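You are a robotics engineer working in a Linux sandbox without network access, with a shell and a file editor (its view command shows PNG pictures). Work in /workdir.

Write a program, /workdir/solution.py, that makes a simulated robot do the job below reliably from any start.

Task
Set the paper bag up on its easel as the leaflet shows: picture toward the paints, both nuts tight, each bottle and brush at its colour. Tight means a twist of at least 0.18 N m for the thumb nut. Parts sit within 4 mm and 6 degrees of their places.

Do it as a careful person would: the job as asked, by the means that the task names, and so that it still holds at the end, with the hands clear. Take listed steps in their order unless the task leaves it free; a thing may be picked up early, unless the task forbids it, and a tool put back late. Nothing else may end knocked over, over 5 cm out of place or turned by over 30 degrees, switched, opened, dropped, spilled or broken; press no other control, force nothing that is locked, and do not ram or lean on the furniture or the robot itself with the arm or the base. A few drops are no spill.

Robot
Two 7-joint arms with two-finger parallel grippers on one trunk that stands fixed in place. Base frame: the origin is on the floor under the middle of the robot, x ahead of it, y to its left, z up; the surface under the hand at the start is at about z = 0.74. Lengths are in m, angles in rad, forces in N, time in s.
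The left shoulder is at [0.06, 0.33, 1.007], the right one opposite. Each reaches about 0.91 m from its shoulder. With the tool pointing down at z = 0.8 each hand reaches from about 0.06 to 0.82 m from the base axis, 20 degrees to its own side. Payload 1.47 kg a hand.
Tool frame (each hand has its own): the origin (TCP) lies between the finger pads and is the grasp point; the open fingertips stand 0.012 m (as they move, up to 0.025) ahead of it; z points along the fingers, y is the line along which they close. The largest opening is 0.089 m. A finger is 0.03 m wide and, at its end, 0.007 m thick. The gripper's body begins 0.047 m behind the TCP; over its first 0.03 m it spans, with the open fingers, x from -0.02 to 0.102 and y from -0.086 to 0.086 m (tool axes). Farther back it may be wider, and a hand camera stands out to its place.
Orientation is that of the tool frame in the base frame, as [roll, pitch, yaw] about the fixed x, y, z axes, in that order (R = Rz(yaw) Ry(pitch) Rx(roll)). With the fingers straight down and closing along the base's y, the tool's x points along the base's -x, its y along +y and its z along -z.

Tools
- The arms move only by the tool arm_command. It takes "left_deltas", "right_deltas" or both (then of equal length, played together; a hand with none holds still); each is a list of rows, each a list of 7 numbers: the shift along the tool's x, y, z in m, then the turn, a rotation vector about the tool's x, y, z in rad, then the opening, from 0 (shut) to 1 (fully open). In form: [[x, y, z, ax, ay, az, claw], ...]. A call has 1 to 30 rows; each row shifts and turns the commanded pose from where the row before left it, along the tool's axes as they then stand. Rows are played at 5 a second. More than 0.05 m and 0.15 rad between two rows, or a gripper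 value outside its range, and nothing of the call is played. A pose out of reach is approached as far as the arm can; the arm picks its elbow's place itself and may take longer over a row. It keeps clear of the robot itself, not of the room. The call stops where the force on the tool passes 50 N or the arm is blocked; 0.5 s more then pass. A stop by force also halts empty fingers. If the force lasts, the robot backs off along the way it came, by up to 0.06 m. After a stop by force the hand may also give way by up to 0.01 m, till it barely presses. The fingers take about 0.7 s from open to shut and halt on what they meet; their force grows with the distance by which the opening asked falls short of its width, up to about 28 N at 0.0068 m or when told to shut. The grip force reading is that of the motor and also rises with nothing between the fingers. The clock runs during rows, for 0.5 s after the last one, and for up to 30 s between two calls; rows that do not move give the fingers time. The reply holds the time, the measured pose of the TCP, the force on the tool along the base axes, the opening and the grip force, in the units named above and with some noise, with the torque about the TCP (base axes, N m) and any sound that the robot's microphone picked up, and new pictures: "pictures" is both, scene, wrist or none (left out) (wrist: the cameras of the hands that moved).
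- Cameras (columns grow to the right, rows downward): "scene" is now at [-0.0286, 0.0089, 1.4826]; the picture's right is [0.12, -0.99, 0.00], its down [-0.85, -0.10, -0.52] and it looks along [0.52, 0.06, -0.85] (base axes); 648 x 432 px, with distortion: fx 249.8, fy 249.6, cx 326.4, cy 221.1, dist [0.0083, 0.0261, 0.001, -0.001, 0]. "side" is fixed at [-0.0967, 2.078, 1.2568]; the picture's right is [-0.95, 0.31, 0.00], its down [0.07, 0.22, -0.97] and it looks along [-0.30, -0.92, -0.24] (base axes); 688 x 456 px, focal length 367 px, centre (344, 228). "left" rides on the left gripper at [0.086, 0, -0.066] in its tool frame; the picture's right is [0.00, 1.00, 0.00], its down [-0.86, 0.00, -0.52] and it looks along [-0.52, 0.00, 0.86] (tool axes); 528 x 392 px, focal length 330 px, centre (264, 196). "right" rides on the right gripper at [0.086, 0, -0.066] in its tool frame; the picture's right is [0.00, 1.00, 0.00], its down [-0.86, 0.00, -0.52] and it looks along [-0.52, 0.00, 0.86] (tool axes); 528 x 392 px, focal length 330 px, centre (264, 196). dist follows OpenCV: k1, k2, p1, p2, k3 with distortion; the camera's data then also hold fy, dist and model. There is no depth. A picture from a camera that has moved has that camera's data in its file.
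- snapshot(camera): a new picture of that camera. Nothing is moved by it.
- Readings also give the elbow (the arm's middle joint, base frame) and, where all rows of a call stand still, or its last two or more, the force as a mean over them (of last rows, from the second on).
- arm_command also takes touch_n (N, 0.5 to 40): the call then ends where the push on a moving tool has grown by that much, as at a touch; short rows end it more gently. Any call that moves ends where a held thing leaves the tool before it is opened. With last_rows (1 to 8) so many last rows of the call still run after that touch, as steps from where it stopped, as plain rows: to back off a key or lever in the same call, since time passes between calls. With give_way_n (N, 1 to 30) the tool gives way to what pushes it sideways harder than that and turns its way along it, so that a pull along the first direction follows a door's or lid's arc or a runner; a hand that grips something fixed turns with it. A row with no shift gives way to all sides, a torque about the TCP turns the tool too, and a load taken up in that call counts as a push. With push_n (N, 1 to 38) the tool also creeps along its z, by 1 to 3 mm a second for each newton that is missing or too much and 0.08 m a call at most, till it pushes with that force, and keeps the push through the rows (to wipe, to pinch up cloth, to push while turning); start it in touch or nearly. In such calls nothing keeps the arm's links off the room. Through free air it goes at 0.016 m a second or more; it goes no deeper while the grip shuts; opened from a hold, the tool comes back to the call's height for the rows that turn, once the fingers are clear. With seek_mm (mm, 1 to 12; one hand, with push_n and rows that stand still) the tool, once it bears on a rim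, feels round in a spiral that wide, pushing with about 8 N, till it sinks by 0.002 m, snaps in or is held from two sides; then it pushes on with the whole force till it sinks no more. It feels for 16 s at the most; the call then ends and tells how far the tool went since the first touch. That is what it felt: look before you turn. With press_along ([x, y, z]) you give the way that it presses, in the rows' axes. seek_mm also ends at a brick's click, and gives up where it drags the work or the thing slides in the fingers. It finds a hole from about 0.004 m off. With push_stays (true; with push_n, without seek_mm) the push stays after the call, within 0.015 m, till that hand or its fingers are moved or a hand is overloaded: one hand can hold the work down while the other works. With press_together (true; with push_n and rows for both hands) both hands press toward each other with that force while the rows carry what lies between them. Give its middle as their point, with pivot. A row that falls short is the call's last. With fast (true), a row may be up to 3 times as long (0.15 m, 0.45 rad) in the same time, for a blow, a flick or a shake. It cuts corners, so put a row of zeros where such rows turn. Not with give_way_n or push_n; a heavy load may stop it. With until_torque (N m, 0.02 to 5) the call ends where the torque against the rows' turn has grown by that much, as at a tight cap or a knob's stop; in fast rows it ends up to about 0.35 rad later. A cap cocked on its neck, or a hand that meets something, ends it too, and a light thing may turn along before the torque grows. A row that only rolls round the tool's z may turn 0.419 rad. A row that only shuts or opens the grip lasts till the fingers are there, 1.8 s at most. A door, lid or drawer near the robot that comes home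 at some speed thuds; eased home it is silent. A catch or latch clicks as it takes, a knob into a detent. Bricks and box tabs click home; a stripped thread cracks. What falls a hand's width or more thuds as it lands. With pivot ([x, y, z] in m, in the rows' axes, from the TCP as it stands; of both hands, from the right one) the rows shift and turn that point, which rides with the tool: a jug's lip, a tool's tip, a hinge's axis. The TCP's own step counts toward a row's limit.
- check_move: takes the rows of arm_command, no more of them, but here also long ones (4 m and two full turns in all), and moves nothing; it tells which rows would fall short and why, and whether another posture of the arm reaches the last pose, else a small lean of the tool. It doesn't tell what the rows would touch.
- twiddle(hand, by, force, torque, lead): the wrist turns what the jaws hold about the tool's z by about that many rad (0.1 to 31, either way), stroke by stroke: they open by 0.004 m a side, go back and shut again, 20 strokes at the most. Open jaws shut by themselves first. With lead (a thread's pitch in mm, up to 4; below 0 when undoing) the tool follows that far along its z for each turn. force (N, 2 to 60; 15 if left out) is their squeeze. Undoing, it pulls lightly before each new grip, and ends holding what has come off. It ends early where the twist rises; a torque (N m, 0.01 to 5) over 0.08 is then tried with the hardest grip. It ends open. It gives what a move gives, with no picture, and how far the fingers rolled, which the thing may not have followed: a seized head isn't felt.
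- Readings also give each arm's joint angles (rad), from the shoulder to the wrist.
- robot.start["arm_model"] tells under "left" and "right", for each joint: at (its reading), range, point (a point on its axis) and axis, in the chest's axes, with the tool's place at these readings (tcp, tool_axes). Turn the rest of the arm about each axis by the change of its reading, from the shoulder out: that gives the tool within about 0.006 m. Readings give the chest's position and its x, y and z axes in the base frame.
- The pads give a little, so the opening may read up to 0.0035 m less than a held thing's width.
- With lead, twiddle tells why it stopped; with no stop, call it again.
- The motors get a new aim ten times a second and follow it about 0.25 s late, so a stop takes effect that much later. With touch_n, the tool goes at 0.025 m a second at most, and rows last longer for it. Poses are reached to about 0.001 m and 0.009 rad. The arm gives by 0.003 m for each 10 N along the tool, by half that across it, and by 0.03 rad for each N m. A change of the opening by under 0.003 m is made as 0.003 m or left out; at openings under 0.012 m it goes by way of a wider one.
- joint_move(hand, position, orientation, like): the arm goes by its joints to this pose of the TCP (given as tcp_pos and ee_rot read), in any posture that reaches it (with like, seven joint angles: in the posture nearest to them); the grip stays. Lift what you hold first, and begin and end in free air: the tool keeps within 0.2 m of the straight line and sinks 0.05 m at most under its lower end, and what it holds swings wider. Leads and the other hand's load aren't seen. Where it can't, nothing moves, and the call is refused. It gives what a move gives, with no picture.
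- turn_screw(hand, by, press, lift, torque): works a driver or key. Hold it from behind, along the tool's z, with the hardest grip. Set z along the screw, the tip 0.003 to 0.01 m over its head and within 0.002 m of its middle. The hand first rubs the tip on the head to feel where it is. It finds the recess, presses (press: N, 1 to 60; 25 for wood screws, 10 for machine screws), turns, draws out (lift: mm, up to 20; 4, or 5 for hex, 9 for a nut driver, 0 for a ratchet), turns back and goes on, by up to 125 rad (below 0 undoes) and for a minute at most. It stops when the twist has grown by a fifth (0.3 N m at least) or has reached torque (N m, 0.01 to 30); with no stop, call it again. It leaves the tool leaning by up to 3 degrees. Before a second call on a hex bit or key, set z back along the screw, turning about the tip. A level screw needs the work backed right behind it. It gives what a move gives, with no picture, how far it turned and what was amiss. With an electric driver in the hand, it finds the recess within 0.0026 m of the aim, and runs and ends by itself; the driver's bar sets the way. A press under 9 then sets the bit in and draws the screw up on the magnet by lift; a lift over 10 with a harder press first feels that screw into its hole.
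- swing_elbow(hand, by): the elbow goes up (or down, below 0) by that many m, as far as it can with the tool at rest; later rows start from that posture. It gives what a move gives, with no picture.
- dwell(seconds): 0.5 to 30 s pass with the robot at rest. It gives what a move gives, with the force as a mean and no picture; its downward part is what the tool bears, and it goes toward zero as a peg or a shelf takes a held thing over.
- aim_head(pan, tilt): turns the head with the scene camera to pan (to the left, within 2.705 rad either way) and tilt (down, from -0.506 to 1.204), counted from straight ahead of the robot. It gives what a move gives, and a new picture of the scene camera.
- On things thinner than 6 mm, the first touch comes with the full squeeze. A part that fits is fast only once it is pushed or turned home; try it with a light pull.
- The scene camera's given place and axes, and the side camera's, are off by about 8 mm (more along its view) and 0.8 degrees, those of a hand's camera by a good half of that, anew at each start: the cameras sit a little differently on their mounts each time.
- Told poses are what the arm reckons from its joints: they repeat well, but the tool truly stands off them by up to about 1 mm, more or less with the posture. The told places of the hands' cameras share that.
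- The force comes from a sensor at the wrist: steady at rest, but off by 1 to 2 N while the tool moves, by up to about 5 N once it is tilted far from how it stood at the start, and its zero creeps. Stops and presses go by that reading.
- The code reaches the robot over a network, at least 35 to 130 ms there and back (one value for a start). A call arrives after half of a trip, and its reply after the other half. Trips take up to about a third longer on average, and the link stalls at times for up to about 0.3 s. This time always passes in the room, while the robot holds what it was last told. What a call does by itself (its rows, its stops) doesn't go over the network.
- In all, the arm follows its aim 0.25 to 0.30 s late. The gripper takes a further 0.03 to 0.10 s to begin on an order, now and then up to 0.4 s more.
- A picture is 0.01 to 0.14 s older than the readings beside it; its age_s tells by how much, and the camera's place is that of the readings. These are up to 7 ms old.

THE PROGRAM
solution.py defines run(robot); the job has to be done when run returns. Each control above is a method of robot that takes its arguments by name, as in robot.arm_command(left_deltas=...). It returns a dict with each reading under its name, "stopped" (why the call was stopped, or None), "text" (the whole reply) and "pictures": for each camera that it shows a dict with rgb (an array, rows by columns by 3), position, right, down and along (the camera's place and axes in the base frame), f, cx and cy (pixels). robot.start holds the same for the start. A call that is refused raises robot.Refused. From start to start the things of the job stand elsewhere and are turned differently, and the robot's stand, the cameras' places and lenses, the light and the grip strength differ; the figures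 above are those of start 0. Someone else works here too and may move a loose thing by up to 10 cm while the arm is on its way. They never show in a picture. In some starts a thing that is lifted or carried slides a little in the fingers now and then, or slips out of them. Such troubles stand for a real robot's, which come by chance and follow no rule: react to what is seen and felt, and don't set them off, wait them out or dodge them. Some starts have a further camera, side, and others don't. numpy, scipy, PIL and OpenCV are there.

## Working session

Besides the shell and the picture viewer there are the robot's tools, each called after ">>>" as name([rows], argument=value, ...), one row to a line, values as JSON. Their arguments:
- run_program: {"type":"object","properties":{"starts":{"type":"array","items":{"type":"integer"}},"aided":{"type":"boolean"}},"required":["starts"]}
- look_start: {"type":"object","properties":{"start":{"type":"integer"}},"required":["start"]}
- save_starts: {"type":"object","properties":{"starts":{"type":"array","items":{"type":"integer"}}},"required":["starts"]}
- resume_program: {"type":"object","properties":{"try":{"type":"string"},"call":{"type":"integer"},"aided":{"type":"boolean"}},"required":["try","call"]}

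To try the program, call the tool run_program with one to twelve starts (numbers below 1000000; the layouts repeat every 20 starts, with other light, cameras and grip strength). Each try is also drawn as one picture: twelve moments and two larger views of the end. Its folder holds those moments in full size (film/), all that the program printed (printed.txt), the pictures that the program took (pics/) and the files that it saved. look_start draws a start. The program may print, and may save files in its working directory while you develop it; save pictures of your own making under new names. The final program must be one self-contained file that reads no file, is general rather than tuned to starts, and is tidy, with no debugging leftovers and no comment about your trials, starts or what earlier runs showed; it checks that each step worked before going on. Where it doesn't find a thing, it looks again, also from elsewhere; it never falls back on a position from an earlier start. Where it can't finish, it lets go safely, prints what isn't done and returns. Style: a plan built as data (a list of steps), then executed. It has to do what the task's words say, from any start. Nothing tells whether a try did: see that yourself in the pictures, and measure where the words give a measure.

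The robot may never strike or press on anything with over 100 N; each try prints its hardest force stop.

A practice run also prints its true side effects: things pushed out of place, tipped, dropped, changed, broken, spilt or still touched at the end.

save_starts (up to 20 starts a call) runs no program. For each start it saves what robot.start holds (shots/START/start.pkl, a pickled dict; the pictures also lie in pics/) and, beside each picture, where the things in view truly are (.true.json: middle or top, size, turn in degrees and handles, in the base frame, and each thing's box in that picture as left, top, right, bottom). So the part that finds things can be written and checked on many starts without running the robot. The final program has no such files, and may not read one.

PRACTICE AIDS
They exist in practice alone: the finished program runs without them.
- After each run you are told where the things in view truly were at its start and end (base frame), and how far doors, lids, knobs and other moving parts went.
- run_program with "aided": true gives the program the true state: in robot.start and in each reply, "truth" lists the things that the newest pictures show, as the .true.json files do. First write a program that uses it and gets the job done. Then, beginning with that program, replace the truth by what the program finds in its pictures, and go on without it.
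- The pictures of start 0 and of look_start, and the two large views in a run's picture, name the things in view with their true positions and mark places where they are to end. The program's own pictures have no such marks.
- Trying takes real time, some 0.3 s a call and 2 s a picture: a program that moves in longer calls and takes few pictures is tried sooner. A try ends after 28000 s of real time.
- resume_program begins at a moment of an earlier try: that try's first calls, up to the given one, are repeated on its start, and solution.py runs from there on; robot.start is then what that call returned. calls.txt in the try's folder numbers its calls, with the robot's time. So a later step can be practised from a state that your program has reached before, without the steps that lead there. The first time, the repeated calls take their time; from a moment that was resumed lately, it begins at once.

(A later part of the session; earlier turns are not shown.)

```bash
cd /workdir && cat src/d_arm.py; cat t58.py; cat mock.py; cat t52.py; nproc
```

```text
# ------------------------------------------------------------------ the arms

UPPER_ARM, FOREARM, WRIST_OFFSET, HAND_LENGTH, ELBOW_SIZE = 297.7, 351.2, 76, 247, 110


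def between(start, goal, pace, sweep, laps=0):
    """Poses on the straight way to goal, at most pace mm and sweep degrees apart; laps adds whole rolls."""
    change = inv(start) @ goal
    swing = unit(np.cross(Z, change[:3, 2])) * angle_between(Z, change[:3, 2])
    roll = heading(twist([0, 0, 0, *-swing]) @ change) + 360 * laps
    count = int(max(norm(change[:3, 3]) / pace, np.hypot(norm(swing), roll) / sweep)) + 1
    shares = np.arange(1, count + 1)[:, None] / count
    return start @ twist(shares * [*change[:3, 3], *swing]) @ twist(shares * [0, 0, 0, 0, 0, roll])


class Arm:
    """One arm: its readings, the pose it was last told, and a model of what it can reach."""

    def __init__(self, robot, side):
        self.robot, self.side, self.sign = robot, side, 1 if side == 'left' else -1
        start, model = robot.start, robot.start['arm_model'][side]
        self.points = 1000 * (np.array(model['point']) @ start['chest axes'] + start['chest position'])
        self.axes = unit(np.array(model['axis']) @ start['chest axes'])
        self.rest, self.ranges, self.shoulder = np.degrees(model['at']), np.degrees(model['range']), self.points[1]
        self.mount, self.held, self.parked, self.dropped = Body(None, EYE), None, False, False
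        self.read(start)
        self.home = self.pose
        self.aim, self.sag, self.jaws, self.grasp = self.pose, np.zeros(3), self.opening, 0

    def read(self, reply):
        def value(name):
            return np.array(reply[f'{self.side}_{name}'], float)
        self.pose = twist([*1000 * value('tcp_pos'), *Rotation.from_euler('xyz', value('ee_rot')).as_rotvec(True)])
        self.opening, self.elbow = min(1000 * float(value('opening')), WIDE_OPEN), 1000 * value('elbow')
        self.force, self.joints = value('wrist_force'), np.degrees(value('joint angles'))
        self.roll = self.joints[6]

    def bodies(self):
        """The hand, the forearm, the upper arm and its stand, as they are now."""
        limbs = [Body(hand(round(self.opening)).shape, self.pose)]
        for a, b in pairwise([carry(self.pose, -HAND_LENGTH * Z)[0], self.elbow, self.shoulder, self.shoulder - 300 * Z]):
            slant = unit(np.cross(Z, a - b) + 1e-6 * X) * angle_between(Z, a - b)
            limbs.append(Body(Shape([box(span(130), span(130), (-50, norm(a - b)), drawn=False)]), twist([*b, *slant])))
        return limbs

    def posture(self, tools):
        """With the elbow up: the reach left over, the last joint's angle, the wrist's play, and where the joints are."""
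        along = tools[..., :3, 2]
        hub = tools[..., :3, 3] - HAND_LENGTH * along
        fore = unit(hub - self.shoulder) - 0.3 * Z
        for _ in range(3):
            out = unit(fore - along * dot(fore, along)[..., None])
            wrist = hub - WRIST_OFFSET * out
            line = unit(wrist - self.shoulder)
            length = np.clip(norm(wrist - self.shoulder, axis=-1, keepdims=True), 60, UPPER_ARM + FOREARM - 1)
            ahead = (UPPER_ARM ** 2 - FOREARM ** 2 + length ** 2) / (2 * length)
            up = unit(Z - line * line[..., 2:])
            elbow = self.shoulder + ahead * line + np.sqrt(np.maximum(UPPER_ARM ** 2 - ahead ** 2, 0)) * up
            inward = np.cross(np.cross(up, line), unit(wrist - elbow))
            fore = unit(unit(wrist - elbow) + 0.226 * inward)
        roll = self.sign * np.degrees(np.arctan2(dot(out, tools[..., :3, 1]), dot(out, tools[..., :3, 0])))
        bend, swivel = angle_between(fore, along), angle_between(np.cross(fore, along), np.cross(fore, inward))
        ease = np.min([bend - 10 * ramp(swivel, 90, 110), 160 - bend, 170 - swivel], 0)
        return SimpleNamespace(slack=UPPER_ARM + FOREARM - norm(wrist - self.shoulder, axis=-1), roll=roll, ease=ease,
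                               swivel=swivel, elbow=elbow, wrist=wrist, hub=hub)

    def strain(self, tools):
        """A cost for how awkward each pose is; infinite where it is out of reach."""
        at = self.posture(tools)
        fit = (at.slack > 6) & (at.slack < 505) & (at.ease > 10) & (abs(at.roll) < 166)
        for point, pillar in product((at.wrist, at.hub, tools[..., :3, 3]), (0 * X, self.shoulder * [1, -1, 0])):
            fit &= norm((point - pillar)[..., :2], axis=-1) > 190
        tilt = angle_between(tools[..., :3, 2], -Z)
        cost = (25 / np.maximum(at.slack, 1) + ramp(at.slack, 440, 505) + 2 * ramp(at.ease, 35, 10) + 6 * ramp(at.swivel, 100, 120)
                + ramp(abs(at.roll), 135, 166) + ramp(self.sign * tools[..., 1, 3], 0, -300) + tilt / 80 + (tilt / 55) ** 2)
        return np.where(fit, cost, np.inf)

    def clearance(self, tools, planes):
        """How far hand, forearm and load keep from the solids."""
        at = self.posture(tools)
        forearm = at.wrist[:, None] + np.linspace(0, 1, 6)[:, None] * (at.elbow - at.wrist)[:, None]
        least = np.minimum(hand_clearance(tools, max(self.opening, self.jaws), planes),
                           clearance(forearm, np.full(6, 62), planes))
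        if self.held:
            rims = carry(tools @ self.held.local, self.held.shape.rims[::2])
            rims[:, ::2, 2] -= self.held.slide
            least = np.minimum(least, clearance(rims, np.zeros(rims.shape[1]), planes))
        return least

    def rows(self, poses):
        steps = untwist(inv([self.aim, *poses[:-1]]) @ poses)
        return np.c_[steps[:, :3] / 1000, np.radians(steps[:, 3:]), np.full(len(steps), self.jaws / WIDE_OPEN)].tolist()

    def links(self, joints):
        """The joints' points and axes, and the tool's pose, at these angles."""
        turns = twist(np.c_[np.zeros((7, 3)), self.axes * (joints - self.rest)[:, None]])
        turns[:, :3, 3] = self.points - rotate(turns, self.points[:, None])[:, 0]
        moves = np.array(list(accumulate(turns, np.matmul)))
        return carry(moves, self.points[:, None])[:, 0], rotate(moves, self.axes[:, None])[:, 0], moves[6] @ self.home

    def nudge(self, joints, goal, free=1):
        """The least move of the free joints that brings the tool to a pose nearby."""
        points, axes, tool = self.links(joints)
        rates = np.r_[np.radians(np.cross(axes, tool[:3, 3] - points)).T, axes.T] * free
        move = np.linalg.pinv(rates) @ np.r_[(goal - tool)[:3, 3], untwist(goal @ inv(tool))[3:]]
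        return joints + move * 15 / max(abs(move).max(), 15)

    def allows(self, joints):
        return ((joints > 0.98 * self.ranges[:, 0]) & (joints < 0.98 * self.ranges[:, 1])).all()

    def unwound(self, joints, planes):
        """The joints for the same pose with the elbow up and the upper arm untwisted, if the way to them is clear."""
        tool = self.links(joints)[2]
        ahead = self.posture(tool).wrist - self.shoulder
        like = np.r_[-self.sign * np.degrees(np.arctan2(ahead[1], ahead[0])), 0, 0, joints[3:]]
        for _ in range(16):
            like = self.nudge(like, tool, np.arange(7) != 2)
        tools = np.array([self.links(each)[2] for each in np.linspace(joints, like, 7)])
        room, strayed = self.clearance(tools, planes), norm(untwist(inv(tool) @ tools), axis=1)
        if room.min() > min(12, room[0] - 2) and strayed.max() < 50 and strayed[-1] < 1 and self.allows(like):
            return like
        return None

    def unwind(self, planes):
        """Takes back the twist that the upper arm gathers as the arm moves about."""
        like = self.unwound(self.joints, planes)
        if like is not None:
            with suppress(self.robot.Refused):
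                return self.read(self.robot.joint_move(
                    hand=self.side, position=(self.aim[:3, 3] / 1000).tolist(), like=np.radians(like).tolist(),
                    orientation=Rotation.from_matrix(self.aim[:3, :3]).as_euler('xyz').tolist()))
        self.read(self.robot.swing_elbow(hand=self.side, by=0.3))
        self.aim = self.pose

    def stretches(self, poses, planes):
        """Cuts a way where the arm has to unwind.  Gives nothing if a joint or the elbow would not get through."""
        joints, pieces, elbows = self.joints, [[]], []
        for a, b in pairwise([self.aim, *poses]):
            like = self.unwound(joints, planes) if abs(joints[2]) > 45 and len(pieces[-1]) > 2 else None
            if like is not None:
                joints = like
                pieces.append([])
            for pose in between(a, b, 15, 4):
                joints = self.nudge(joints, pose)
            if not self.allows(joints) and self.allows(self.joints) or abs(joints[2]) > max(80, abs(self.joints[2]) + 20):
                return []
            pieces[-1].append(b)
            elbows.append(self.links(joints)[0][3:4])
        room = clearance(np.array(elbows), np.array([ELBOW_SIZE]), planes)
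        return pieces if room.min() > min(10, room[0] - 2) else []

    def reaches(self, poses):
        some = np.array(poses)[::-1][::len(poses) // 28 + 1][::-1]
        return 'fall short' not in self.robot.check_move(**{f'{self.side}_deltas': self.rows(some)})['text']

    def play(self, poses, **until):
        """Moves through the poses, one row each.  Returns whether the touch or torque asked for ended it."""
        self.parked = False
        for first in range(0, len(poses), 30):
            some = np.array(poses[first:first + 30])
            way, was_off = [self.aim, *some], untwist(inv(self.pose) @ self.aim)
            reply = self.robot.arm_command(**{f'{self.side}_deltas': self.rows(some)}, **until)
            self.read(reply)
            self.aim, why = some[-1], reply['stopped'] or ''
            off = untwist(inv(self.pose) @ self.aim) - was_off
            short = not why and (norm(off[:3]) > 6 or norm(off[3:]) > 2.5 or 'out of reach' in reply['text'])
            if 'now the measured' in reply['text'] or 'out of reach' in reply['text']:
                self.aim = self.pose
            elif why:
                passed = np.concatenate([between(a, b, 0.2, 0.5) for a, b in pairwise(way)])
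                self.aim = passed[norm(untwist(inv(self.pose) @ passed), axis=1).argmin()]
            if self.held and self.jaws == 0 and ('left the tool' in why or self.opening < max(self.grasp - 4, 1)):
                part, self.held, self.dropped = self.held, None, True
                part.lose()
                raise Trouble(f'the {part.name} slipped out of the fingers')
            if short:
                raise Trouble(f'the {self.side} hand fell short of its aim')
            if until and ('changed by as much' in why or 'torque grew' in why):
                return True
            if why and 'left the tool' not in why:
                raise Trouble(why)
        return False

    def glide(self, goal, pace=20, tip=(0, 0, 0), **until):
        """Goes straight to goal through free air.  A turn too small for the arm is left out, but tip still arrives."""
        if norm(untwist(inv(self.pose) @ goal)[3:]) < 0.45:
            goal = shift(*(carry(goal, tip) - carry(self.pose, tip))[0] + (self.pose - self.aim)[:3, 3]) @ self.aim
        touched = self.play(between(self.aim, shift(*self.sag) @ goal, pace, min(pace, 7)), **until)
        if not touched:
            self.sag = (self.sag + (self.aim - self.pose)[:3, 3]) / 2
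        return touched

    def rise(self, height, pace, **until):
        """Goes straight up, or down, from its aim, whatever bends the arm meanwhile."""
        return self.play(between(self.aim, shift(z=height) @ self.aim, pace, 9), **until)

    def grip(self, opening):
        self.jaws = min(opening, WIDE_OPEN)
        self.play([self.aim])

    @staticmethod
    def detours(start, goal):
        """Lists of poses by way of which the hand may go from start to goal, the plainest first."""
        top = max(start[2, 3], goal[2, 3])
        over = [[shift(-pull, 0, top + rise - end[2, 3]) @ end for end in (start, goal)]
                for pull, rise in sorted(product((0, 70, 150), (0, 25, 60, 110, 170, 240)), key=sum)]
        anyhow = [[shift(*RANDOM.normal((-60, 0, 60), 70)) @ end for end in (start, goal)] for _ in range(60)]
        return [[], *over, *anyhow]

    @staticmethod
    def low_detours(start, goal):
        """Such lists for a hand that stays low and rises only beside its goal."""
        besides = [shift(*aside) @ goal for reach in (0, 160, 280, 400) for aside in ring(reach, 8 if reach else 1)]
        return [[raised(start, lift), raised(beside, start[2, 3] + lift - goal[2, 3]), beside]
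                for lift in (0, 35, 80) if start[2, 3] + lift < goal[2, 3] for beside in besides]

    def routes(self, goal, planes, risk):
        """Yields clear ways to goal as lists of (from, to, laps); if a risk is given, those with the least first."""
        start, roll, detours = self.aim, self.roll, self.detours(self.aim, goal)
        if risk:
            detours = sorted(detours + self.low_detours(start, goal), key=lambda detour: sum(
                risk(between(a, b, 20, 8)) for a, b in pairwise([start, *detour, goal])))
        at_ends = self.clearance(np.array([start, goal]), planes)
        for detour, laps in product(detours, (0, 1, -1)):
            corners = [start, *detour, goal]
            legs = [(a, b, laps * (k == len(detour) // 2)) for k, (a, b) in enumerate(pairwise(corners))]
            poses = np.concatenate([start[None]] + [between(a, b, 12, 4, extra) for a, b, extra in legs])
            at = self.posture(poses)
            rolls = np.unwrap(at.roll, period=360)
            rolls += 360 * np.round((roll - rolls[0]) / 360)
            if (abs(rolls).max() > max(167, abs(rolls[0]) + 2) or abs(rolls[-1]) > 180
                    or at.slack.min() < min(4, at.slack[0] - 1) or at.slack.max() > max(515, at.slack[0] + 1)
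                    or at.ease.min() < min(5, at.ease[0] - 1) or at.swivel.max() > max(90, *at.swivel[[0, -1]]) + 25):
                continue
            gone = np.r_[0, np.cumsum(norm(np.diff(poses[:, :3, 3], axis=0), axis=1))]
            needed = np.minimum(at_ends[0] + 0.2 * gone, at_ends[1] + 0.2 * (gone[-1] - gone)).clip(None, 20) - 1.5
            if all((self.clearance(poses[k::3], planes) >= needed[k::3]).all() for k in range(min(3, len(poses)))):
                yield legs

    def travel(self, goal, planes, risk=None):
        """Goes to goal on a way that keeps clear of the solids."""
        pace = 20 if self.held else 45
        for twisted in (30, 8):
            if abs(self.joints[2]) > twisted:
                self.unwind(planes)
            for legs in islice(self.routes(goal, planes, risk), 4):
                pieces = self.stretches([pose for a, b, laps in legs for pose in [*between(a, b, pace, 8, laps), b]] + [goal], planes)
                if pieces and self.reaches(pieces[0]):
                    return self.follow(pieces, planes)
        raise NoWay(f'the {self.side} hand has no clear way')

    def follow(self, pieces, planes):
        self.play(pieces[0])
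        for piece in pieces[1:]:
            self.unwind(planes)
            if not self.reaches(piece):
                raise NoWay(f'the {self.side} hand cannot go on')
            self.play(piece)
        self.forget_drift(0.25)

    def forget_drift(self, share):
        """Takes this share of the gap between aim and pose for drift of the aim, and the rest for sag."""
        self.aim = self.pose @ twist((1 - share) * untwist(inv(self.pose) @ self.aim))
        self.sag = (self.aim - self.pose)[:3, 3]

"""how often can a randomly lying part be gripped / shoved: t58.py name layouts count"""
import mock
from mock import *
name=sys.argv[1]; rng=np.random.default_rng(1); order=list(kit())
for n in eval(sys.argv[2]):
    robot=Mock(n); B,poses=true_poses(n); j=Job(robot); j.base.put(B); j.board.put(B); j.keep_out=j.keep_out[1:]
    for p in j.parts.values():
        if order.index(p.name)<order.index(name): p.put(B@p.place,j.base); p.seated=True
        else: p.put(B@p.racks[0] if p.racks else poses.get(p.name))
    p=j.parts[name]; a=p.middle; b=(B@p.place)[:3,3]; res=''; bad=[]; t0=time.time()
    while len(res)<int(sys.argv[3]):
        spot=a+(b-a)*rng.uniform()+rng.normal(0,55,3); spot[2]=760
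        rest=EYE if name=='bar' else turn(Y,rng.choice([0,180])) if 'nut' in name else LYING@turn(Z,90*rng.integers(4)*('upright' in name))
        pose=shift(*spot)@turn(Z,rng.uniform(0,360))@rest@shift(*-p.shape.middle); pose=j.resting(p,pose[None])[0]
        if j.headroom(carry(pose,p.shape.middle),p)[0]>p.kind.size.min()/2+3 or not j.in_work_area(carry(pose,p.shape.middle))[0]: continue
        if carry(pose,p.shape.middle)[0,2]>800: continue
        if p.kind.round and 'nut' not in name:
            d=pose[:3,1]*rng.choice([-1,1]); walls=planes_of(j.things(p))
            for _ in range(int(rng.exponential(40))):
                if gaps(walls,carry(pose,p.shape.rims)+d+Z).min()<0.2 or j.headroom(carry(pose,p.shape.middle)+3*d,p)[0]>p.kind.size.min()/2+3: break
                pose=shift(*d)@pose
        j.lay_down(p,pose)
        ok=lambda: j.choose_grip(p,j.seats(p)) or j.choose_grip(p,j.spare_places(p))
        if ok(): res+='.'; continue
        got=[]; j.park=lambda a:0; j.move=lambda a,g:0; j.back_off=lambda a,g:0
        for arm in j.arms: arm.glide=lambda g,*a,**k: got.append(g)
        t=time.time(); j.shove(p); t=time.time()-t; w=carry(inv(B),p.middle)[0].round()
        if got: p.put(j.resting(p,(shift(*(got[1]-got[0])[:3,3]*.9)@p.pose)[None])[0]); res+='s' if ok() else 'x'
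        else: res+='X'
        bad.append(f'{res[-1]} {w} yaw {np.degrees(np.arctan2(pose[1,2],pose[0,2])):.0f} {(got[1]-got[0])[:2,3].round() if got else ""} {t:.0f}s')
    print(name,n,res,f'{time.time()-t0:.0f}s',*bad,sep='; ',flush=True)
"""kinematic mock with truth for perception: checks planning on all layouts"""
from dv import *
import dv
import os; FLIP=int(os.environ.get('FLIP',0))
class Refused(Exception): pass
class Mock:
    Refused=Refused
    def __init__(s,n):
        s.start=pk.start(n); s.n=n; s.time=0; s.calls=0; s.T={};s.o={};s.q={}
        for side in('left','right'):
            a=Arm(s,side); s.T[side]=a.pose; s.o[side]=a.opening; s.q[side]=a.joints
        s.model={side:Arm(s,side) for side in s.T}; s.width=None; s.turned=0; s.limit=set(); s.ymin=0; s.swings=0; s.jm=0; s.j2=0
    def reply(s,stopped=None):
        r={'stopped':stopped,'text':stopped or ''}
        for side,T in s.T.items():
            at=s.model[side].posture(T)
            r.update({side+'_tcp_pos':T[:3,3]/1000,side+'_ee_rot':Rotation.from_matrix(T[:3,:3]).as_euler('xyz'),side+'_opening':s.o[side]/1000,side+'_elbow':s.model[side].links(s.q[side])[0][3]/1000,side+'_wrist_force':[0,0,0],side+'_joint angles':np.radians(s.q[side])})
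        return r
    def arm_command(s,**k):
        side='left' if 'left_deltas' in k else 'right'; rows=np.array(k[side+'_deltas']); assert 1<=len(rows)<=30
        lim=3 if k.get('fast') else 1
        assert norm(rows[:,:3],axis=1).max()<=0.05*lim and norm(rows[:,3:6],axis=1).max()<=0.15*lim and 0<=rows[:,6].min() and rows[:,6].max()<=1,rows
        s.calls+=1; s.time+=0.7+0.2*len(rows); stop=None
        for r in rows:
            s.move(side,s.T[side]@twist([*r[:3]*1000,*np.degrees(r[3:6])])); s.o[side]=r[6]*89 if r[6]>0 else s.width-1
            if 'until_torque' in k:
                s.turned+=np.degrees(norm(r[3:6]))
                if s.turned>2200: stop='the torque grew; now the measured'; break
        return s.reply(stop)
    def check_move(s,**k): return {'text':'ok'}
    def jac(s,side):
        p,ax,T=s.model[side].links(s.q[side]); p=np.r_[p,T[None,:3,3]]; return np.r_[np.radians(np.cross(ax,p[7]-p[:7])).T,ax.T],p
    def move(s,side,G):
        for b in between(s.T[side],G,8,2):
            J,p=s.jac(side); a=s.model[side]; R=np.eye(3)
            for ax,d in zip(a.axes,s.q[side]-a.rest): R=R@cv2.Rodrigues(ax*np.radians(d))[0]
            R=R@a.pose[:3,:3]; e=np.r_[b[:3,3]-p[7],np.degrees(cv2.Rodrigues(b[:3,:3]@R.T)[0][:,0])]; r=a.ranges; W=np.ones(7)
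            for _ in range(2):
                dq=W*(np.linalg.pinv(J*W,1e-3)@e); W=W*~((s.q[side]+dq<r[:,0])|(s.q[side]+dq>r[:,1]))
            s.q[side]=s.q[side]+dq; s.T[side]=b; s.j2=max(s.j2,abs(s.q[side][2]))
            r=s.model[side].ranges
            if s.q[side][3]<30 and not s.limit: print('   STRAIGHT',side,s.q[side].round(),desc(s.model[side],b),b[:3,3].round(),[f.name for f in __import__('traceback').extract_stack()[4:-2]])
            if ((s.q[side]<r[:,0]).any() or (s.q[side]>r[:,1]).any()) and not s.limit: print('   LIMIT',side,s.q[side].round(),desc(s.model[side],b),b[:3,3].round(),[f.name for f in __import__('traceback').extract_stack()[4:-2]])
            if (s.q[side]<r[:,0]).any() or (s.q[side]>r[:,1]).any(): s.limit.add((side,int(np.argmax((s.q[side]<r[:,0])|(s.q[side]>r[:,1])))))
            if side=='right': s.ymin=min(s.ymin,p[3,1])
    def joint_move(s,hand,position,orientation,like):
        s.q[hand]=np.degrees(like); s.time+=2.5; s.jm+=1; return s.reply()
    def swing_elbow(s,hand,by):
        z0=s.jac(hand)[1][3,2]
        for _ in range(25):
            J,p=s.jac(hand); nul=np.linalg.svd(J)[2][-1]; z=[s.model[hand].links(s.q[hand]+k*nul*0.7)[0][3,2] for k in(-1,0,1)]
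            if np.argmax(z)==1: break
            s.q[hand]=s.q[hand]+(np.argmax(z)-1)*nul*0.7
        s.swings+=1; s.time+=3; return s.reply()
def true_poses(n):
    B=shift(*pk.basepos(n)*1000,749); out={}; nuts=['left nut','right nut']
    for t in pk.truth(n):
        c=np.array(t['centre'])*1000
        if 'slotted' in t['name']: out['bar']=shift(*c)@turn(Z,t['yaw']+90)@shift(z=-5)
        if 'bottle' in t['name']: out['red bottle' if 'red' in t['name'] else 'green bottle']=shift(*c)@(turn(Z,-90)@turn(Y,90) if t['tilt']>45 else EYE)@shift(z=-50)
        if 'nut' in t['name'] and nuts: out[nuts.pop(0)]=shift(*c)@turn(Z,180)@turn(Y,t['tilt'] or FLIP)@shift(z=-7)
    return B,out
def desc(arm,T):
    at=arm.posture(T); return f"{arm.side[0]} tilt {angle_between(T[:3,2],-Z):.0f} cam {np.round((T[:3,:3]@X),1)} slack {at.slack:.0f} roll {at.roll:.0f} bend {at.ease:.0f}"
def go(n,verbose=True):
    robot=Mock(n); B,poses=true_poses(n)
    class J(Job):
        def photo(s,arm=None): return SimpleNamespace(told=EYE,camera=EYE)
        def find_easel(s): s.base.put(B); s.board.put(B)
        def survey(s,side):
            arm=getattr(s,side); s.park(s.other(arm))
            for spot,d,yaw,slant in [((0,0),270,y,sl) for y,sl in ((0, 38), (90, 12), (180, 0), (270, 32))]+[((-60,arm.sign*290),340,y,sl) for y,sl in((270, 5), (90, 25), (20, 38))]:
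                s.look_over(arm,spot,d,yaw,slant)
                if verbose>1: print('  look',desc(arm,arm.pose),arm.pose[:3,3].round(),round(robot.time))
        def take_stock(s):
            for p in s.parts.values():
                if p.racks: p.put(B@p.racks[0])
                elif p.name in poses: p.put(poses[p.name])
                else: p.put(B@shift(-140,-150-60*('left' in p.name))); print('  made up',p.name)
            s.keep_out=s.keep_out[1:]
        def resight(s,p,v): return True
        def gauge(s,*a): return True
        def find(s,part,near=None): part.put(part.last)
        def let_go(s,arm,e):
            p=arm.held; Job.let_go(s,arm,e); p.last=s.resting(p,levelled(p.pose)[None])[0] if p.kind.flips and not e else raised(p.pose,6.2-4*(not e and p.pose[2,2]<.5))
            if p.kind is nut() and not e:
                t=angle_between(p.pose[:3,2],Z); s.lay_down(p,p.pose); p.last=s.resting(p,(p.pose@shift(z=7)@turn(Y,(0 if t<70 else 90 if t<113 else 180)-t)@shift(z=-7))[None])[0]; print('      nut put at tilt',round(t))
            p.put(p.last,p.parent)
        def pick(s,part,pose,arm,grip,back):
            part.put(pose); robot.width=grip.width; print(f'  {part.name}: pick',desc(arm,part.pose@grip.tool),'at',carry(grip.tool,[0,0,fingertip(grip.width)])[0].round(),'w',grip.width,'back',back[:3,3].round(),f'{time.time()-t0:.0f}s'); Job.pick(s,part,pose,arm,grip,back)
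        def lower_into(s,arm,place):
            p=arm.held; hid=s.placing_strain(arm,p,p.local[None],place)[0]-max(arm.strain(place.pose()@inv(p.local)),arm.strain(raised(place.pose()@inv(p.local),place.clear+p.slide)))
            print('      place',desc(arm,raised(place.pose()@inv(p.local),place.clear)),'final' if place.final else 'SPARE','HIDDEN' if hid>1 else '',round(float(s.placing_room(p,p.local,arm.opening+1,place)),1)); s.hid=hid>1; Job.lower_into(s,arm,place)
        def watch(s,arm,place): Job.watch(s,arm,place); h=s.other(arm); print(f"      watch {arm.held.name}",'NONE' if h.parked else '',desc(h,h.pose),'along',(h.pose@LENS)[:3,2].round(1))
        def choose_grip(s,part,places):
            t=time.time(); r=Job.choose_grip(s,part,places); return r
        def choose_stroke(s,part):
            r=Job.choose_stroke(s,part); robot.turned=0; robot.width=27; print('      stroke',desc(r[0],r[1]),r[2]); return r
    for st in PLAN: st.action=getattr(J,st.action.__name__)
    dv.Job=J; t0=time.time(); run(robot); dv.Job=Job
    print('start',n,'robot time',round(robot.time),'calls',robot.calls,'cpu',round(time.time()-t0),'swings',robot.swings,'jm',robot.jm,'j2',round(robot.j2),'limits',robot.limit,'elbow y rel',round(robot.ymin-B[1,3]))
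if __name__=='__main__':
    for n in map(int,sys.argv[2:]): print('=== start',n,pk.basepos(n)); go(n,int(sys.argv[1]))
"""mock recovery of a dropped part: t52.py verbose name layouts cases"""
import mock,io,contextlib
from mock import *
CASES={'bag':[[19.2,221,36.3,2,-98.5,2.3],[28.6,217,24.5,-.3,-90.1,-.4],[-22.7,294.3,30,-29.6,-94.4,-33.7],[12.8,166,25.7,-78.9,-63,-78.5],[12.1,269,24.8,-3.5,90.1,3.5],
 [-117.6,182.7,20.1,57.8,-83,75.3],[48.4,271,24.7,0,-90,.2],[92.7,289,24.5,16.7,-88.7,16.6],[53,143.5,25.9,-63.3,73.3,62.7],[23.6,280,32.8,-.7,-95.7,-1],[-69,121.7,34,-54.7,80,51.3]]}
verbose,name=int(sys.argv[1]),sys.argv[2]
plan=list(PLAN)
for n in eval(sys.argv[3]):
    res=''
    for c in eval(sys.argv[4]) if len(sys.argv)>4 else range(len(CASES[name])):
        def setup(j):
            j.find_easel(); j.take_stock()
            for nm in('right upright','left upright'): p=j.parts[nm]; p.put(j.base.pose@p.place,j.base); p.seated=True
            p=j.parts[name]; p.put(j.base.pose@twist(CASES[name][c])); p.last=p.pose
            for a in j.arms: j.park(a)
        mock.Job.setup=setup
        PLAN[:]=[step('s',setup),step('i',Job.install,name,after='s'),step('f',Job.finish)]
        out=io.StringIO()
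        with contextlib.redirect_stdout(out): go(n)
        o=out.getvalue(); ok='is set up' in o; res+=(str(o.count(': pick')) if ok else '-')+('L' if 'LIMIT' in o or 'STRAIGHT' in o else ' ')
        if verbose>1 or verbose and not ok: print('\n'.join(l[:150] for l in dict.fromkeys(o.split('\n')) if 'watch' not in l))
    print(n,pk.basepos(n),res,flush=True)
2
```

```bash
cd /workdir && cat src/a_geom.py src/b_kit.py
```

```text
"""Sets the paper bag up on its easel as the leaflet shows.

Every part has a small rigid model.  The models are fitted to the hand cameras'
pictures, grips and paths are chosen against them, and each part is seated by
sight and touch and checked afterwards.  Lengths are in mm, angles in degrees,
poses are 4x4 matrices in the robot's base frame.
"""
from contextlib import suppress
from copy import copy
from functools import cache, cached_property
from itertools import accumulate, chain, combinations, cycle, islice, pairwise, product
from types import SimpleNamespace

import cv2
import numpy as np
from numpy.linalg import inv, norm
from scipy.spatial.transform import Rotation

EYE = np.eye(4)
X, Y, Z = np.eye(3)
RANDOM = np.random.default_rng(0)


class Trouble(Exception):
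    """A step did not go as planned."""


class NoWay(Trouble):
    """An arm cannot get to where it was to go; it stands in free air."""


# ------------------------------------------------------------------ geometry

def twist(step):
    """Pose(s) from a shift and a rotation vector, given as six numbers each."""
    step = np.asarray(step, float)
    pose = np.tile(EYE, step.shape[:-1] + (1, 1))
    turns = Rotation.from_rotvec(step[..., 3:].reshape(-1, 3), degrees=True)
    pose[..., :3, :3] = turns.as_matrix().reshape(step.shape[:-1] + (3, 3))
    pose[..., :3, 3] = step[..., :3]
    return pose


def untwist(pose):
    turns = Rotation.from_matrix(pose[..., :3, :3].reshape(-1, 3, 3)).as_rotvec(degrees=True)
    return np.concatenate([pose[..., :3, 3], turns.reshape(pose.shape[:-2] + (3,))], -1)


def shift(x=0.0, y=0.0, z=0.0):
    return twist([x, y, z, 0, 0, 0])


def raised(pose, height):
    return shift(z=height) @ pose


def turn(axis, angle):
    return twist([0, 0, 0, *(axis * angle)])


def rotate(pose, vectors):
    return np.asarray(vectors) @ np.swapaxes(pose[..., :3, :3], -1, -2)


def carry(pose, points):
    return rotate(pose, points) + pose[..., None, :3, 3]


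def unit(vectors):
    return vectors / np.maximum(norm(vectors, axis=-1, keepdims=True), 1e-9)


def dot(a, b):
    return np.einsum('...i,...i', a, b)


def angle_between(a, b):
    return np.degrees(np.arccos(np.clip(dot(unit(a), unit(b)), -1, 1)))


def heading(pose):
    return np.degrees(np.arctan2(pose[1, 0] - pose[0, 1], pose[0, 0] + pose[1, 1]))


def levelled(pose):
    return shift(*pose[:3, 3]) @ turn(Z, heading(pose))


def ring(diameter, sides, at=(0, 0)):
    angles = (np.arange(sides) + 0.5) * 2 * np.pi / sides
    return np.c_[np.cos(angles), np.sin(angles)] * diameter / 2 + at


def oblong(xs, ys):
    return np.array([(xs[0], ys[0]), (xs[1], ys[0]), (xs[1], ys[1]), (xs[0], ys[1])], float)


def span(size, middle=0.0):
    return middle - size / 2, middle + size / 2


def edge(a, b, face, other_face=None, smooth=False):
    """Samples along an edge: point, step, both faces' normals, and if it shows as an outline only."""
    a, b = np.asarray(a, float), np.asarray(b, float)
    count = max(1, round(norm(b - a) / 3))
    points = a + (np.arange(count)[:, None] + 0.5) / count * (b - a)
    rest = np.r_[(b - a) / count, face, face if other_face is None else other_face, smooth]
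    return np.c_[points, np.tile(rest, (count, 1))]


def loop(outline, z, face=Z, frame=EYE):
    """Edge samples round a hole or a mark in a flat face."""
    corners = carry(frame, np.c_[outline, np.full(len(outline), z)])
    return np.vstack([edge(a, b, rotate(frame, face)) for a, b in zip(corners, np.roll(corners, -1, 0))])


def band(diameter, z):
    """Edge samples round a drum, where its colour changes."""
    corners = ring(diameter, 24)
    return np.vstack([edge((*a, z), (*b, z), unit(np.r_[a + b, 0])) for a, b in zip(corners, np.roll(corners, -1, 0))])


class Prism:
    """A convex solid: an outline drawn out along frame's z, with its planes, edges and painted skin."""

    def __init__(self, outline, zs, colour=None, drawn=True, smooth=False, rims=True, taper=1, frame=EYE):
        self.colour, self.drawn = colour, drawn
        low, high = (carry(frame, np.c_[outline * scale, np.full(len(outline), z)]) for z, scale in zip(zs, (1, taper)))
        self.corners, up = np.vstack([low, high]), frame[:3, 2]
        sides = np.roll(low, -1, 0) - low
        normals = unit(np.cross(sides, up))
        faces = np.vstack([normals[np.linspace(0, len(low), 8, endpoint=False).astype(int)], up, -up])
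        self.planes = np.c_[faces, -(self.corners @ faces.T).max(0)]
        self.planes[:8, 3] *= 0.965 if smooth else 1
        edges, self.patches = [], []
        for a, b, side, normal, before in zip(low, high, sides, normals, np.roll(normals, 1, 0)):
            edges.append(edge(a, b, normal, before, smooth))
            self.patches.append((a, side, b - a, normal, 1))
            for corner, step, middle, out in ((a, side, low.mean(0), -up), (b, side * taper, high.mean(0), up)):
                edges += [edge(corner, corner + step, normal, out)] * rims
                self.patches.append((middle, corner - middle, corner + step - middle, out, 0.5))
        self.edges = np.vstack(edges)

    def skin(self, count):
        """Evenly scattered surface samples: point, normal, area."""
        areas = np.array([share * norm(np.cross(u, v)) for _, u, v, _, share in self.patches])
        rows = []
        for k, i in enumerate(np.searchsorted(np.cumsum(areas), (np.arange(count) + 0.5) / count * areas.sum())):
            a, u, v, normal, share = self.patches[i]
            s, t = (0.5 + k * np.array([0.7549, 0.5698])) % 1
            if share < 1 and s + t > 1:
                s, t = 1 - s, 1 - t
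            rows.append(np.r_[a + s * u + t * v, normal, areas.sum() / count])
        return np.array(rows)


def box(xs, ys, zs, colour=None, drawn=True):
    return Prism(oblong(xs, ys), zs, colour, drawn=drawn)


def drum(diameter, zs, colour=None, **looks):
    return Prism(ring(diameter, 24), zs, colour, smooth=True, **looks)


class Shape:
    """Prisms that make up one rigid thing, with the further edges and the paint on their faces."""

    def __init__(self, prisms, lines=(), paint=()):
        self.planes = np.array([prism.planes for prism in prisms])
        self.corners = np.vstack([prism.corners for prism in prisms])
        self.middle = (self.corners.min(0) + self.corners.max(0)) / 2
        self.rims = np.vstack([prism.edges[::3, :3] for prism in prisms] + [self.corners])
        self.edges = np.vstack([np.zeros((0, 13)), *lines])
        self.skins = [(coat.colour, bare(coat.skin(40), self.planes)) for coat in paint]
        for k, prism in enumerate(prisms):
            others, edges = np.delete(self.planes, k, 0), prism.edges
            for out, back in ((6, 9), (9, 6)):
                beside = edges[:, :3] + 0.3 * edges[:, out:out + 3] - 0.1 * edges[:, back:back + 3]
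                edges = edges[(gaps(others, beside) > 0).all(-1)]
            if prism.drawn:
                self.edges = np.vstack([self.edges, edges])
            if prism.colour:
                self.skins.append((prism.colour, bare(prism.skin(120 // len(prisms) + 30), others)))
        self.outline = np.vstack([self.edges[:, :3], self.corners])


def gaps(planes, points):
    """How far each point is outside each solid."""
    flat, widest = points.reshape(-1, 3), -np.inf
    for face in np.swapaxes(planes, 0, 1):
        widest = np.maximum(widest, flat @ face[:, :3].T + face[:, 3])
    return widest.reshape(points.shape[:-1] + (len(planes),))


def bare(skin, planes):
    """The skin samples that none of the solids covers."""
    return skin[(gaps(planes, skin[:, :3] + 0.3 * skin[:, 3:6]) > 0).all(-1)]


def clearance(balls, radii, planes):
    """The least distance to the solids, for each set of balls; anything over 60 counts as 60."""
    least = np.full(len(balls), 60.0)
    for first in range(0, len(balls), 24):
        some = balls[first:first + 24]
        bounds = np.array(list(product(*zip(some.min((0, 1)), some.max((0, 1))))))
        near = planes[(planes[..., :3] @ bounds.T + planes[..., 3:]).min(-1).max(-1) < 60 + radii.max()]
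        if len(near):
            apart = gaps(near.astype(np.float32), some.astype(np.float32)).min(-1) - radii
            least[first:first + 24] = np.minimum(apart.min(-1), 60)
    return least


def entry(planes, origin, points):
    """The share of the way from origin to each point at which it first enters a solid from outside."""
    first = np.full(len(points), np.inf)
    for solid in planes:
        start = solid[:, :3] @ origin + solid[:, 3]
        if start.max() < 0:
            continue
        rate = solid[:, :3] @ (points - origin).T + 1e-9
        shares = -start[:, None] / rate
        enter = np.where(rate < 0, shares, 0).max(0)
        first = np.where((enter < np.where(rate > 0, shares, np.inf).min(0)) & (enter < first), enter, first)
    return first


class Body:
    """A shape at a pose, which rides on its parent if it has one.  local is None while it is not found."""

    def __init__(self, shape, local=None, parent=None):
        self.shape, self.local, self.parent = shape, local, parent

    @property
    def pose(self):
        return self.local if self.parent is None else self.parent.pose @ self.local

    def put(self, pose, parent=None):
        self.local, self.parent = pose if parent is None else inv(parent.pose) @ pose, parent

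    @property
    def planes(self):
        return self.shape.planes @ inv(self.pose)

    @property
    def middle(self):
        return carry(self.pose, self.shape.middle)[0]


def planes_of(bodies):
    return np.concatenate([np.zeros((0, 10, 4))] + [body.planes for body in bodies])


# ------------------------------------------------------------------ the hand

DOWN = np.diag([-1.0, 1, -1, 1])
LENS = shift(86, 0, -66) @ turn(Y, -31.2) @ turn(Z, 90)
WIDE_OPEN = 89


def fingertip(opening):
    """How far the fingertips stand ahead of the tool's point."""
    return np.sqrt(55 ** 2 - (opening / 2 - 9) ** 2) - 29.9


@cache
def hand(opening):
    """The gripper as boxes, and the same filled with balls for measuring clearances."""
    tip, pad = fingertip(opening), opening / 2
    finger = [(15, 0, 6.5, -14, 0), (15, 0, 13, -48, -14), (15, 3, 23, -68, -42), (8, 15, 45, -92, -58)]
    boxes = [((-x, x), sorted([side * (pad + inner), side * (pad + outer)]), (tip + back, tip + front))
             for x, inner, outer, back, front in finger for side in (1, -1)]
    boxes += [(span(46), span(100), (-80, -47)), (span(74), span(104), (-150, -80)),
              ((-60, -37), span(40), (-120, -80)), ((72, 114), span(28), (-100, -60)),
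              ((37, 85), span(12), (-135, -90)), (span(84), span(84), (-290, -150))]
    balls = []
    for limits in np.array(boxes, float):
        sizes = limits[:, 1] - limits[:, 0]
        radius = min(sizes.min() / 2, 25)
        counts = np.ceil((sizes - 2 * radius) / max(1.3 * radius, 7)).astype(int) + 1
        steps = [np.linspace(low + radius, high - radius, count) for (low, high), count in zip(limits, counts)]
        balls += [(*centre, radius) for centre in product(*steps)] + [(*corner, 0) for corner in product(*limits)]
    return SimpleNamespace(shape=Shape([box(*limits, drawn=False) for limits in boxes]), balls=np.array(balls))


def hand_clearance(tools, opening, planes, step=1):
    balls = hand(round(opening)).balls[::step]
    return clearance(carry(tools, balls[:, :3]), balls[:, 3], planes)


def grips_on(shape, width, spots, yaws, pitches, depths, sides=(0,), play=8, lying=False, feel=0):
    """The ways to hold a shape: the tool's pose in its frame, the jaws' width, their play, and a cost.

    depths tell how far the fingertips go past a spot; for a lying shape, how far their lowest corner goes below it.
    feel tells how much further they go on by touch, where there is room.
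    """
    ways = np.array(list(product(range(len(spots)), yaws, pitches, depths, sides)), float)
    spot, none = np.array(spots, float)[ways[:, 0].astype(int)], np.zeros(len(ways))
    if lying:
        slant = np.radians(ways[:, 2])
        ways[:, 3] = (ways[:, 3] - abs((15 - ways[:, 4] * np.sign(slant)) * np.cos(slant))) / abs(np.sin(slant))
    tools = (twist(np.c_[spot, none, none, ways[:, 1]]) @ twist(np.c_[none, none, none, none, -ways[:, 2], none])
             @ DOWN @ twist(np.c_[ways[:, 4], none, ways[:, 3] - fingertip(width), none, none, none]))
    pad = np.array(list(product(np.arange(-14, 15, 2), [width / 2 - 1], fingertip(width) - np.arange(0.5, 38, 1))))
    area = 2.0 * (gaps(shape.planes, carry(tools, pad)).min(-1) < 0).sum(-1)
    fit = (area >= (8 if lying else 40)) & (hand_clearance(tools, width + 2 * play, shape.planes) > min(play, 4) - 1)
    cost = 120 / area.clip(25, 200) + norm(spot[:, :2], axis=1) / 60 + abs(ways[:, 4]) / 20 + 4 / play + lying
    return [SimpleNamespace(tool=tool, width=width, play=play, cost=price, lying=lying, feel=feel)
            for tool, price in zip(tools[fit], cost[fit])]


# ------------------------------------------------------------------- the kit
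# Each thing has its origin in the middle of its underside, x to the back of the easel and y to the left.

TABLE_HEIGHT, BOARD_THICKNESS, RACK_TOP, RACK_FLOOR = 740, 9, 22, 4
BASE_TOP, WELL_FLOOR, POST_X, POST_Y, WELL_X = 30, 10, 35, 73.5, -35
POST_HEIGHT, STUD_HEIGHT, BAR_THICKNESS, NUT_HEIGHT, NUT_RISE = 191, 21, 10, 14, 6
POST_TOP = WELL_FLOOR + POST_HEIGHT
WELLS = {'red': (100, 33.4, (190, 60, 50)), 'green': (40, 33.4, (60, 110, 75)),
         'black': (-55, 13, (60, 60, 60)), 'blue': (-105, 13, (70, 100, 180))}
FACING_FRONT, LYING, TIPPING = turn(Y, -90), turn(Y, 90), [EYE, turn(Y, 30), turn(Y, -30)]
ALL_ROUND, PITCHES, STEEP = range(0, 360, 30), range(-80, 81, 10), [*range(-90, -39, 10), *range(40, 91, 10)]

BASE_OUTLINE = oblong(span(140), span(270))
BASE_HOLES = [(outline, (110, 80, 50)) for outline in
              [oblong(span(24.8, POST_X), span(24.8, y)) for y in (POST_Y, -POST_Y)]
              + [ring(size, 24, (WELL_X, y)) for y, size, _ in WELLS.values()]]
BASE_MARKS = [(oblong(span(7.9, -62.6), span(23.4, y)), rgb) for y, _, rgb in WELLS.values()]
BASE = Shape([Prism(BASE_OUTLINE, (0, BASE_TOP))], [loop(outline, BASE_TOP) for outline, _ in BASE_HOLES + BASE_MARKS])

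BOARD = Shape([box(span(330, -20), span(820), (-BOARD_THICKNESS, 0))])
RACKS = Shape([box(span(50, -35), span(180, 280), (0, RACK_TOP)), box(span(60, 70), span(220, 280), (0, RACK_TOP)),
               box(span(40, 70), span(150, -275), (0, RACK_TOP))],
              [loop(hole, RACK_TOP) for hole in [oblong(span(25, -35), span(25, y)) for y in (235, 325)]
               + [oblong(span(7, 70), span(135, 280)), ring(13, 12, (70, -235)), ring(13, 12, (70, -315))]])
TABLE = Shape([box((-235, 600), span(2000), (-99, -BOARD_THICKNESS), drawn=False)])
KEEP_OUT = [Shape([box(*limits, drawn=False)]) for limits in
            [((185, 600), (-600, 150), (-9, 270)), ((-20, 600), (465, 900), (-9, 115)),
             ((270, 600), span(2000), (-9, 999)), (span(3000), (-999, -660), (-9, 999))]]
WORK_AREA = Shape([box((-240, 185), (-640, 500), (-15, 260), drawn=False), box((185, 300), (-640, 500), (-15, 45), drawn=False)])
UNKNOWN_ROOM = Shape([box((200, 999), span(2000), (0, 990), drawn=False), box(span(2000), (-999, -560), (0, 2000), drawn=False)])
UNSURVEYED = Shape([box((-235, 185), span(1000), (0, 110), drawn=False)])


class Kind:
    """A kind of part and the ways to hold it.

    rests: how it may come to lie; spares: how it may be put down; yaws: the turns about z that leave it alike;
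    flips: whether it has no top; lookalikes: the turns after which it looks much the same without being so.
    """

    def __init__(self, shape, grips, colour, rests, spares, yaws=(0, 180), flips=False, lookalikes=()):
        self.shape, self.grips, self.colour, self.rests, self.spares = shape, grips, colour, np.array(rests), spares
        self.yaws, self.flips, self.round, self.lookalikes = yaws, flips, yaws is ALL_ROUND, lookalikes
        self.size = np.ptp(shape.corners, axis=0)


@cache
def upright():
    half, groove, top = 11.8, 3.4, POST_HEIGHT
    shape = Shape([box((-half, -groove), span(2 * half), (0, top), 'pine'), box((groove, half), span(2 * half), (0, top), 'pine'),
                   box(span(2 * groove), span(12), (20, top), drawn=False), box(span(2 * groove), span(2 * half), (0, 20)),
                   drum(6, (top, top + STUD_HEIGHT))])
    grips = grips_on(shape, 24, [(0, 0, 175), (0, 0, 150), (0, 0, 110)], range(0, 360, 90), PITCHES, [18])
    for play in (8, 3):
        grips += grips_on(shape, 24, [(0, 0, z) for z in range(175, 0, -31)], range(0, 360, 90), STEEP, [9], play=play, lying=True)
    ends, lying = shift(z=top) @ turn(Y, 180), [LYING @ turn(Z, roll) for roll in range(0, 360, 90)]
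    return Kind(shape, grips, 'pine', [EYE, *lying[:2]], lying, lookalikes=[turn(Z, 90), ends, ends @ turn(Z, 90)])


@cache
def bag():
    handle = [(170, -29.5), (190, -29.5), (205, -23), (214, -8), (214, 8), (205, 23), (190, 29.5), (170, 29.5)]
    arc = np.linspace(0, np.pi, 13)
    cords = [loop(np.c_[170 + (42.5 - inset) * np.sin(arc) ** 0.85, (29.3 - inset) * np.cos(arc)], 1.8 * side, side * Z, FACING_FRONT)
             for inset, side in product((0, 2.6), (1, -1))]
    front = [('pine', span(132), (0, 10)), ('blue', span(119), (10, 20)), ('pine', span(132), (160, 170))]
    front += [(colour, span(6.4, side * y), (10, 160)) for side in (1, -1) for colour, y in (('pine', 63), ('blue', 56.6))]
    shape = Shape([box(span(4.8), span(132.6), (0, 170)), Prism(np.array(handle), span(5), drawn=False, frame=FACING_FRONT)],
                  [loop(oblong((10, 160), span(119.6)), 2.4, frame=FACING_FRONT), *cords],
                  [box((-2.4, -2.3), ys, zs, colour) for colour, ys, zs in front] + [box((2.3, 2.4), span(132), (0, 170), 'kraft')])
    grips = grips_on(shape, 5, [(0, y, 165) for y in (-30, 0, 30)], (90, 270), PITCHES, [14])
    by_handle = grips_on(shape, 5, list(product([0], (-12, 0, 12), (204, 208))), (90, 270), range(-80, 81, 5), [12, 20])
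    by_handle += grips_on(shape, 59, [(0, 0, 186), (0, 0, 190)], (0, 180), range(-130, 131, 10), [9, 12], play=5)
    for grip in by_handle:
        grip.cost += 2.5
    grips += grips_on(shape, 59, [(0, 0, 188)], (0, 180), (-90, 90), [-1], play=3, lying=True, feel=10)
    lying = [LYING, FACING_FRONT]
    return Kind(shape, grips + by_handle, 'blue', [EYE, *lying], lying, yaws=(0,),
                lookalikes=[turn(Z, 180), *(shift(z=170) @ turn(axis, 180) for axis in (X, Y))])


@cache
def bar():
    zs = 0, BAR_THICKNESS
    shape = Shape([box(xs, span(77), zs, 'teal') for xs in ((-13.9, -6), (6, 13.9))]
                  + [box(span(27.8), ys, zs, 'teal') for ys in ((-98, -38.5), (38.5, 98))],
                  [loop(ring(7.8, 12, (0, y)), z, face) for y in (POST_Y, -POST_Y) for z, face in zip(zs, (-Z, Z))])
    pitches, depths = range(-50, 51, 10), np.arange(-12, 4, 1.5)
    grips = grips_on(shape, 28, [(0, y, 5) for y in (-50, -25, 0, 25, 50)], (90, 270), pitches, depths)
    by_rail = grips_on(shape, 8, [(-10, 0, 5), (10, 0, 5)], (90, 270), pitches, depths, play=2.6)
    return Kind(shape, grips + by_rail, 'teal', [EYE, LYING], TIPPING, flips=True)


@cache
def nut():
    collar = 4
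    shape = Shape([drum(27.6, (collar, NUT_HEIGHT), 'ochre'), drum(16, (0, collar), 'ochre')],
                  [loop(ring(6.7, 12), 0, -Z), loop(ring(6.7, 12), NUT_HEIGHT)])
    grips = grips_on(shape, 27, [(0, 0, 7)], ALL_ROUND, range(-60, 61, 10), (-2, 0.5, 3, 5.2), (-7, 0, 7), play=7)
    grips += grips_on(shape, 27, [(0, 0, 9)], (0, 180), range(70, 291, 10), (-1, 1, 3, 6), (-7, -3, 0, 3, 7), play=7)
    rests, spares = ([turn(Y, tilt) for tilt in tilts] for tilts in ((0, 45, 90, 135, 180), (0, 30, 55, 90, 100, 180)))
    return Kind(shape, grips, 'ochre', rests, spares, yaws=ALL_ROUND, lookalikes=[shift(z=NUT_HEIGHT + collar) @ turn(Y, 180)])


@cache
def bottle(colour):
    size, stripes = 31.7, (1.5, 5.3, 24.3, 40.6, 63.8, 68)
    shape = Shape([drum(25.2, (77.2, 99.8), 'white'), drum(size, (68, 77.2), colour, rims=False, taper=0.86),
                   drum(29, (0, 1.5), drawn=False)]
                  + [drum(size, zs, paint, rims=False) for zs, paint in zip(pairwise(stripes), cycle((colour, 'black')))],
                  [band(size, z) for z in stripes[:-1]] + [band(25.2, 77.6)])
    grips = (grips_on(shape, 25, [(0, 0, 90)], ALL_ROUND, range(-30, 31, 10), [8])
             + grips_on(shape, size, [(0, 0, 60)], ALL_ROUND, PITCHES, [10, 14]))
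    grips += grips_on(shape, size, [(0, 0, z) for z in (60, 45, 30, 15)], (0, 180), STEEP, [7], (-7, 0, 7), play=3, lying=True)
    grips += grips_on(shape, size, [(0, 0, z) for z in (60, 38, 15)], (-22, 22, 158, 202), STEEP, [5], play=3, lying=True)
    return Kind(shape, grips, colour, [EYE, LYING], [EYE, LYING], yaws=ALL_ROUND)


@cache
def brush(colour):
    shape = Shape([drum(11.4, (0, 85), colour), drum(11.4, (85, 103.5), colour, rims=False, taper=0.91),
                   drum(10.3, (103.5, 129.5), rims=False, taper=0.91), drum(9.2, (129.5, 138), 'rust', rims=False),
                   drum(9, (138, 150), 'rust', rims=False, taper=0.08)],
                  [band(10.4, 103.5), band(9.4, 129.3)])
    grips = grips_on(shape, 11.4, [(0, 0, 100), (0, 0, 85)], ALL_ROUND, PITCHES, [4, 10])
    for play in (8, 3):
        grips += grips_on(shape, 11.4, [(0, 0, z) for z in range(110, 0, -20)], (0, 180), STEEP, [4], play=play, lying=True)
    return Kind(shape, grips, colour, [EYE, LYING], [LYING], yaws=ALL_ROUND, lookalikes=[shift(z=150) @ turn(Y, 180)])


class Part(Body):
    """A part with its place on the base, the heights over that at which it enters and is clear, and its racks."""

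    def __init__(self, name, sort, place, depth, clear, racks=(), slide=20):
        super().__init__(sort.shape)
        self.name, self.kind, self.place, self.depth, self.clear = name, sort, shift(*place), depth, clear
        self.racks, self.slide = [shift(*rack, RACK_FLOOR) for rack in racks], slide
        self.seated = self.tight = self.jammed = False
        self.hold = self.last_seen = None
        self.failed_grips, self.mistaken = [], []

    def lose(self):
        if self.local is not None:
            self.last_seen = self.middle
        self.seated = self.tight = self.jammed = False
        self.put(None)


def kit():
    well, groove = BASE_TOP - WELL_FLOOR, POST_TOP - BASE_TOP
    nut_z, stud = POST_TOP + BAR_THICKNESS + NUT_RISE, STUD_HEIGHT - BAR_THICKNESS - NUT_RISE
    parts = [Part('right upright', upright(), (POST_X, -POST_Y, WELL_FLOOR), well, well + 14, [(-35, 235), (-35, 325)]),
             Part('left upright', upright(), (POST_X, POST_Y, WELL_FLOOR), well, well + 14, [(-35, 325), (-35, 235)]),
             Part('bag', bag(), (POST_X, 0, BASE_TOP), groove, groove + STUD_HEIGHT + 10, [(71, 280)], slide=8),
             Part('bar', bar(), (POST_X, 0, POST_TOP), STUD_HEIGHT, 53),
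             Part('left nut', nut(), (POST_X, POST_Y, nut_z), stud, stud + 14),
             Part('right nut', nut(), (POST_X, -POST_Y, nut_z), stud, stud + 14)]
    parts += [Part(f'{colour} bottle', bottle(colour), (WELL_X, WELLS[colour][0], WELL_FLOOR), well, well + 14)
              for colour in ('red', 'green')]
    parts += [Part(f'{colour} brush', brush(colour), (WELL_X, WELLS[colour][0], WELL_FLOOR), well, well + 14,
                   [(70, y) for y in ys]) for colour, ys in (('black', (-315, -235)), ('blue', (-235, -315)))]
    return {part.name: part for part in parts}
```

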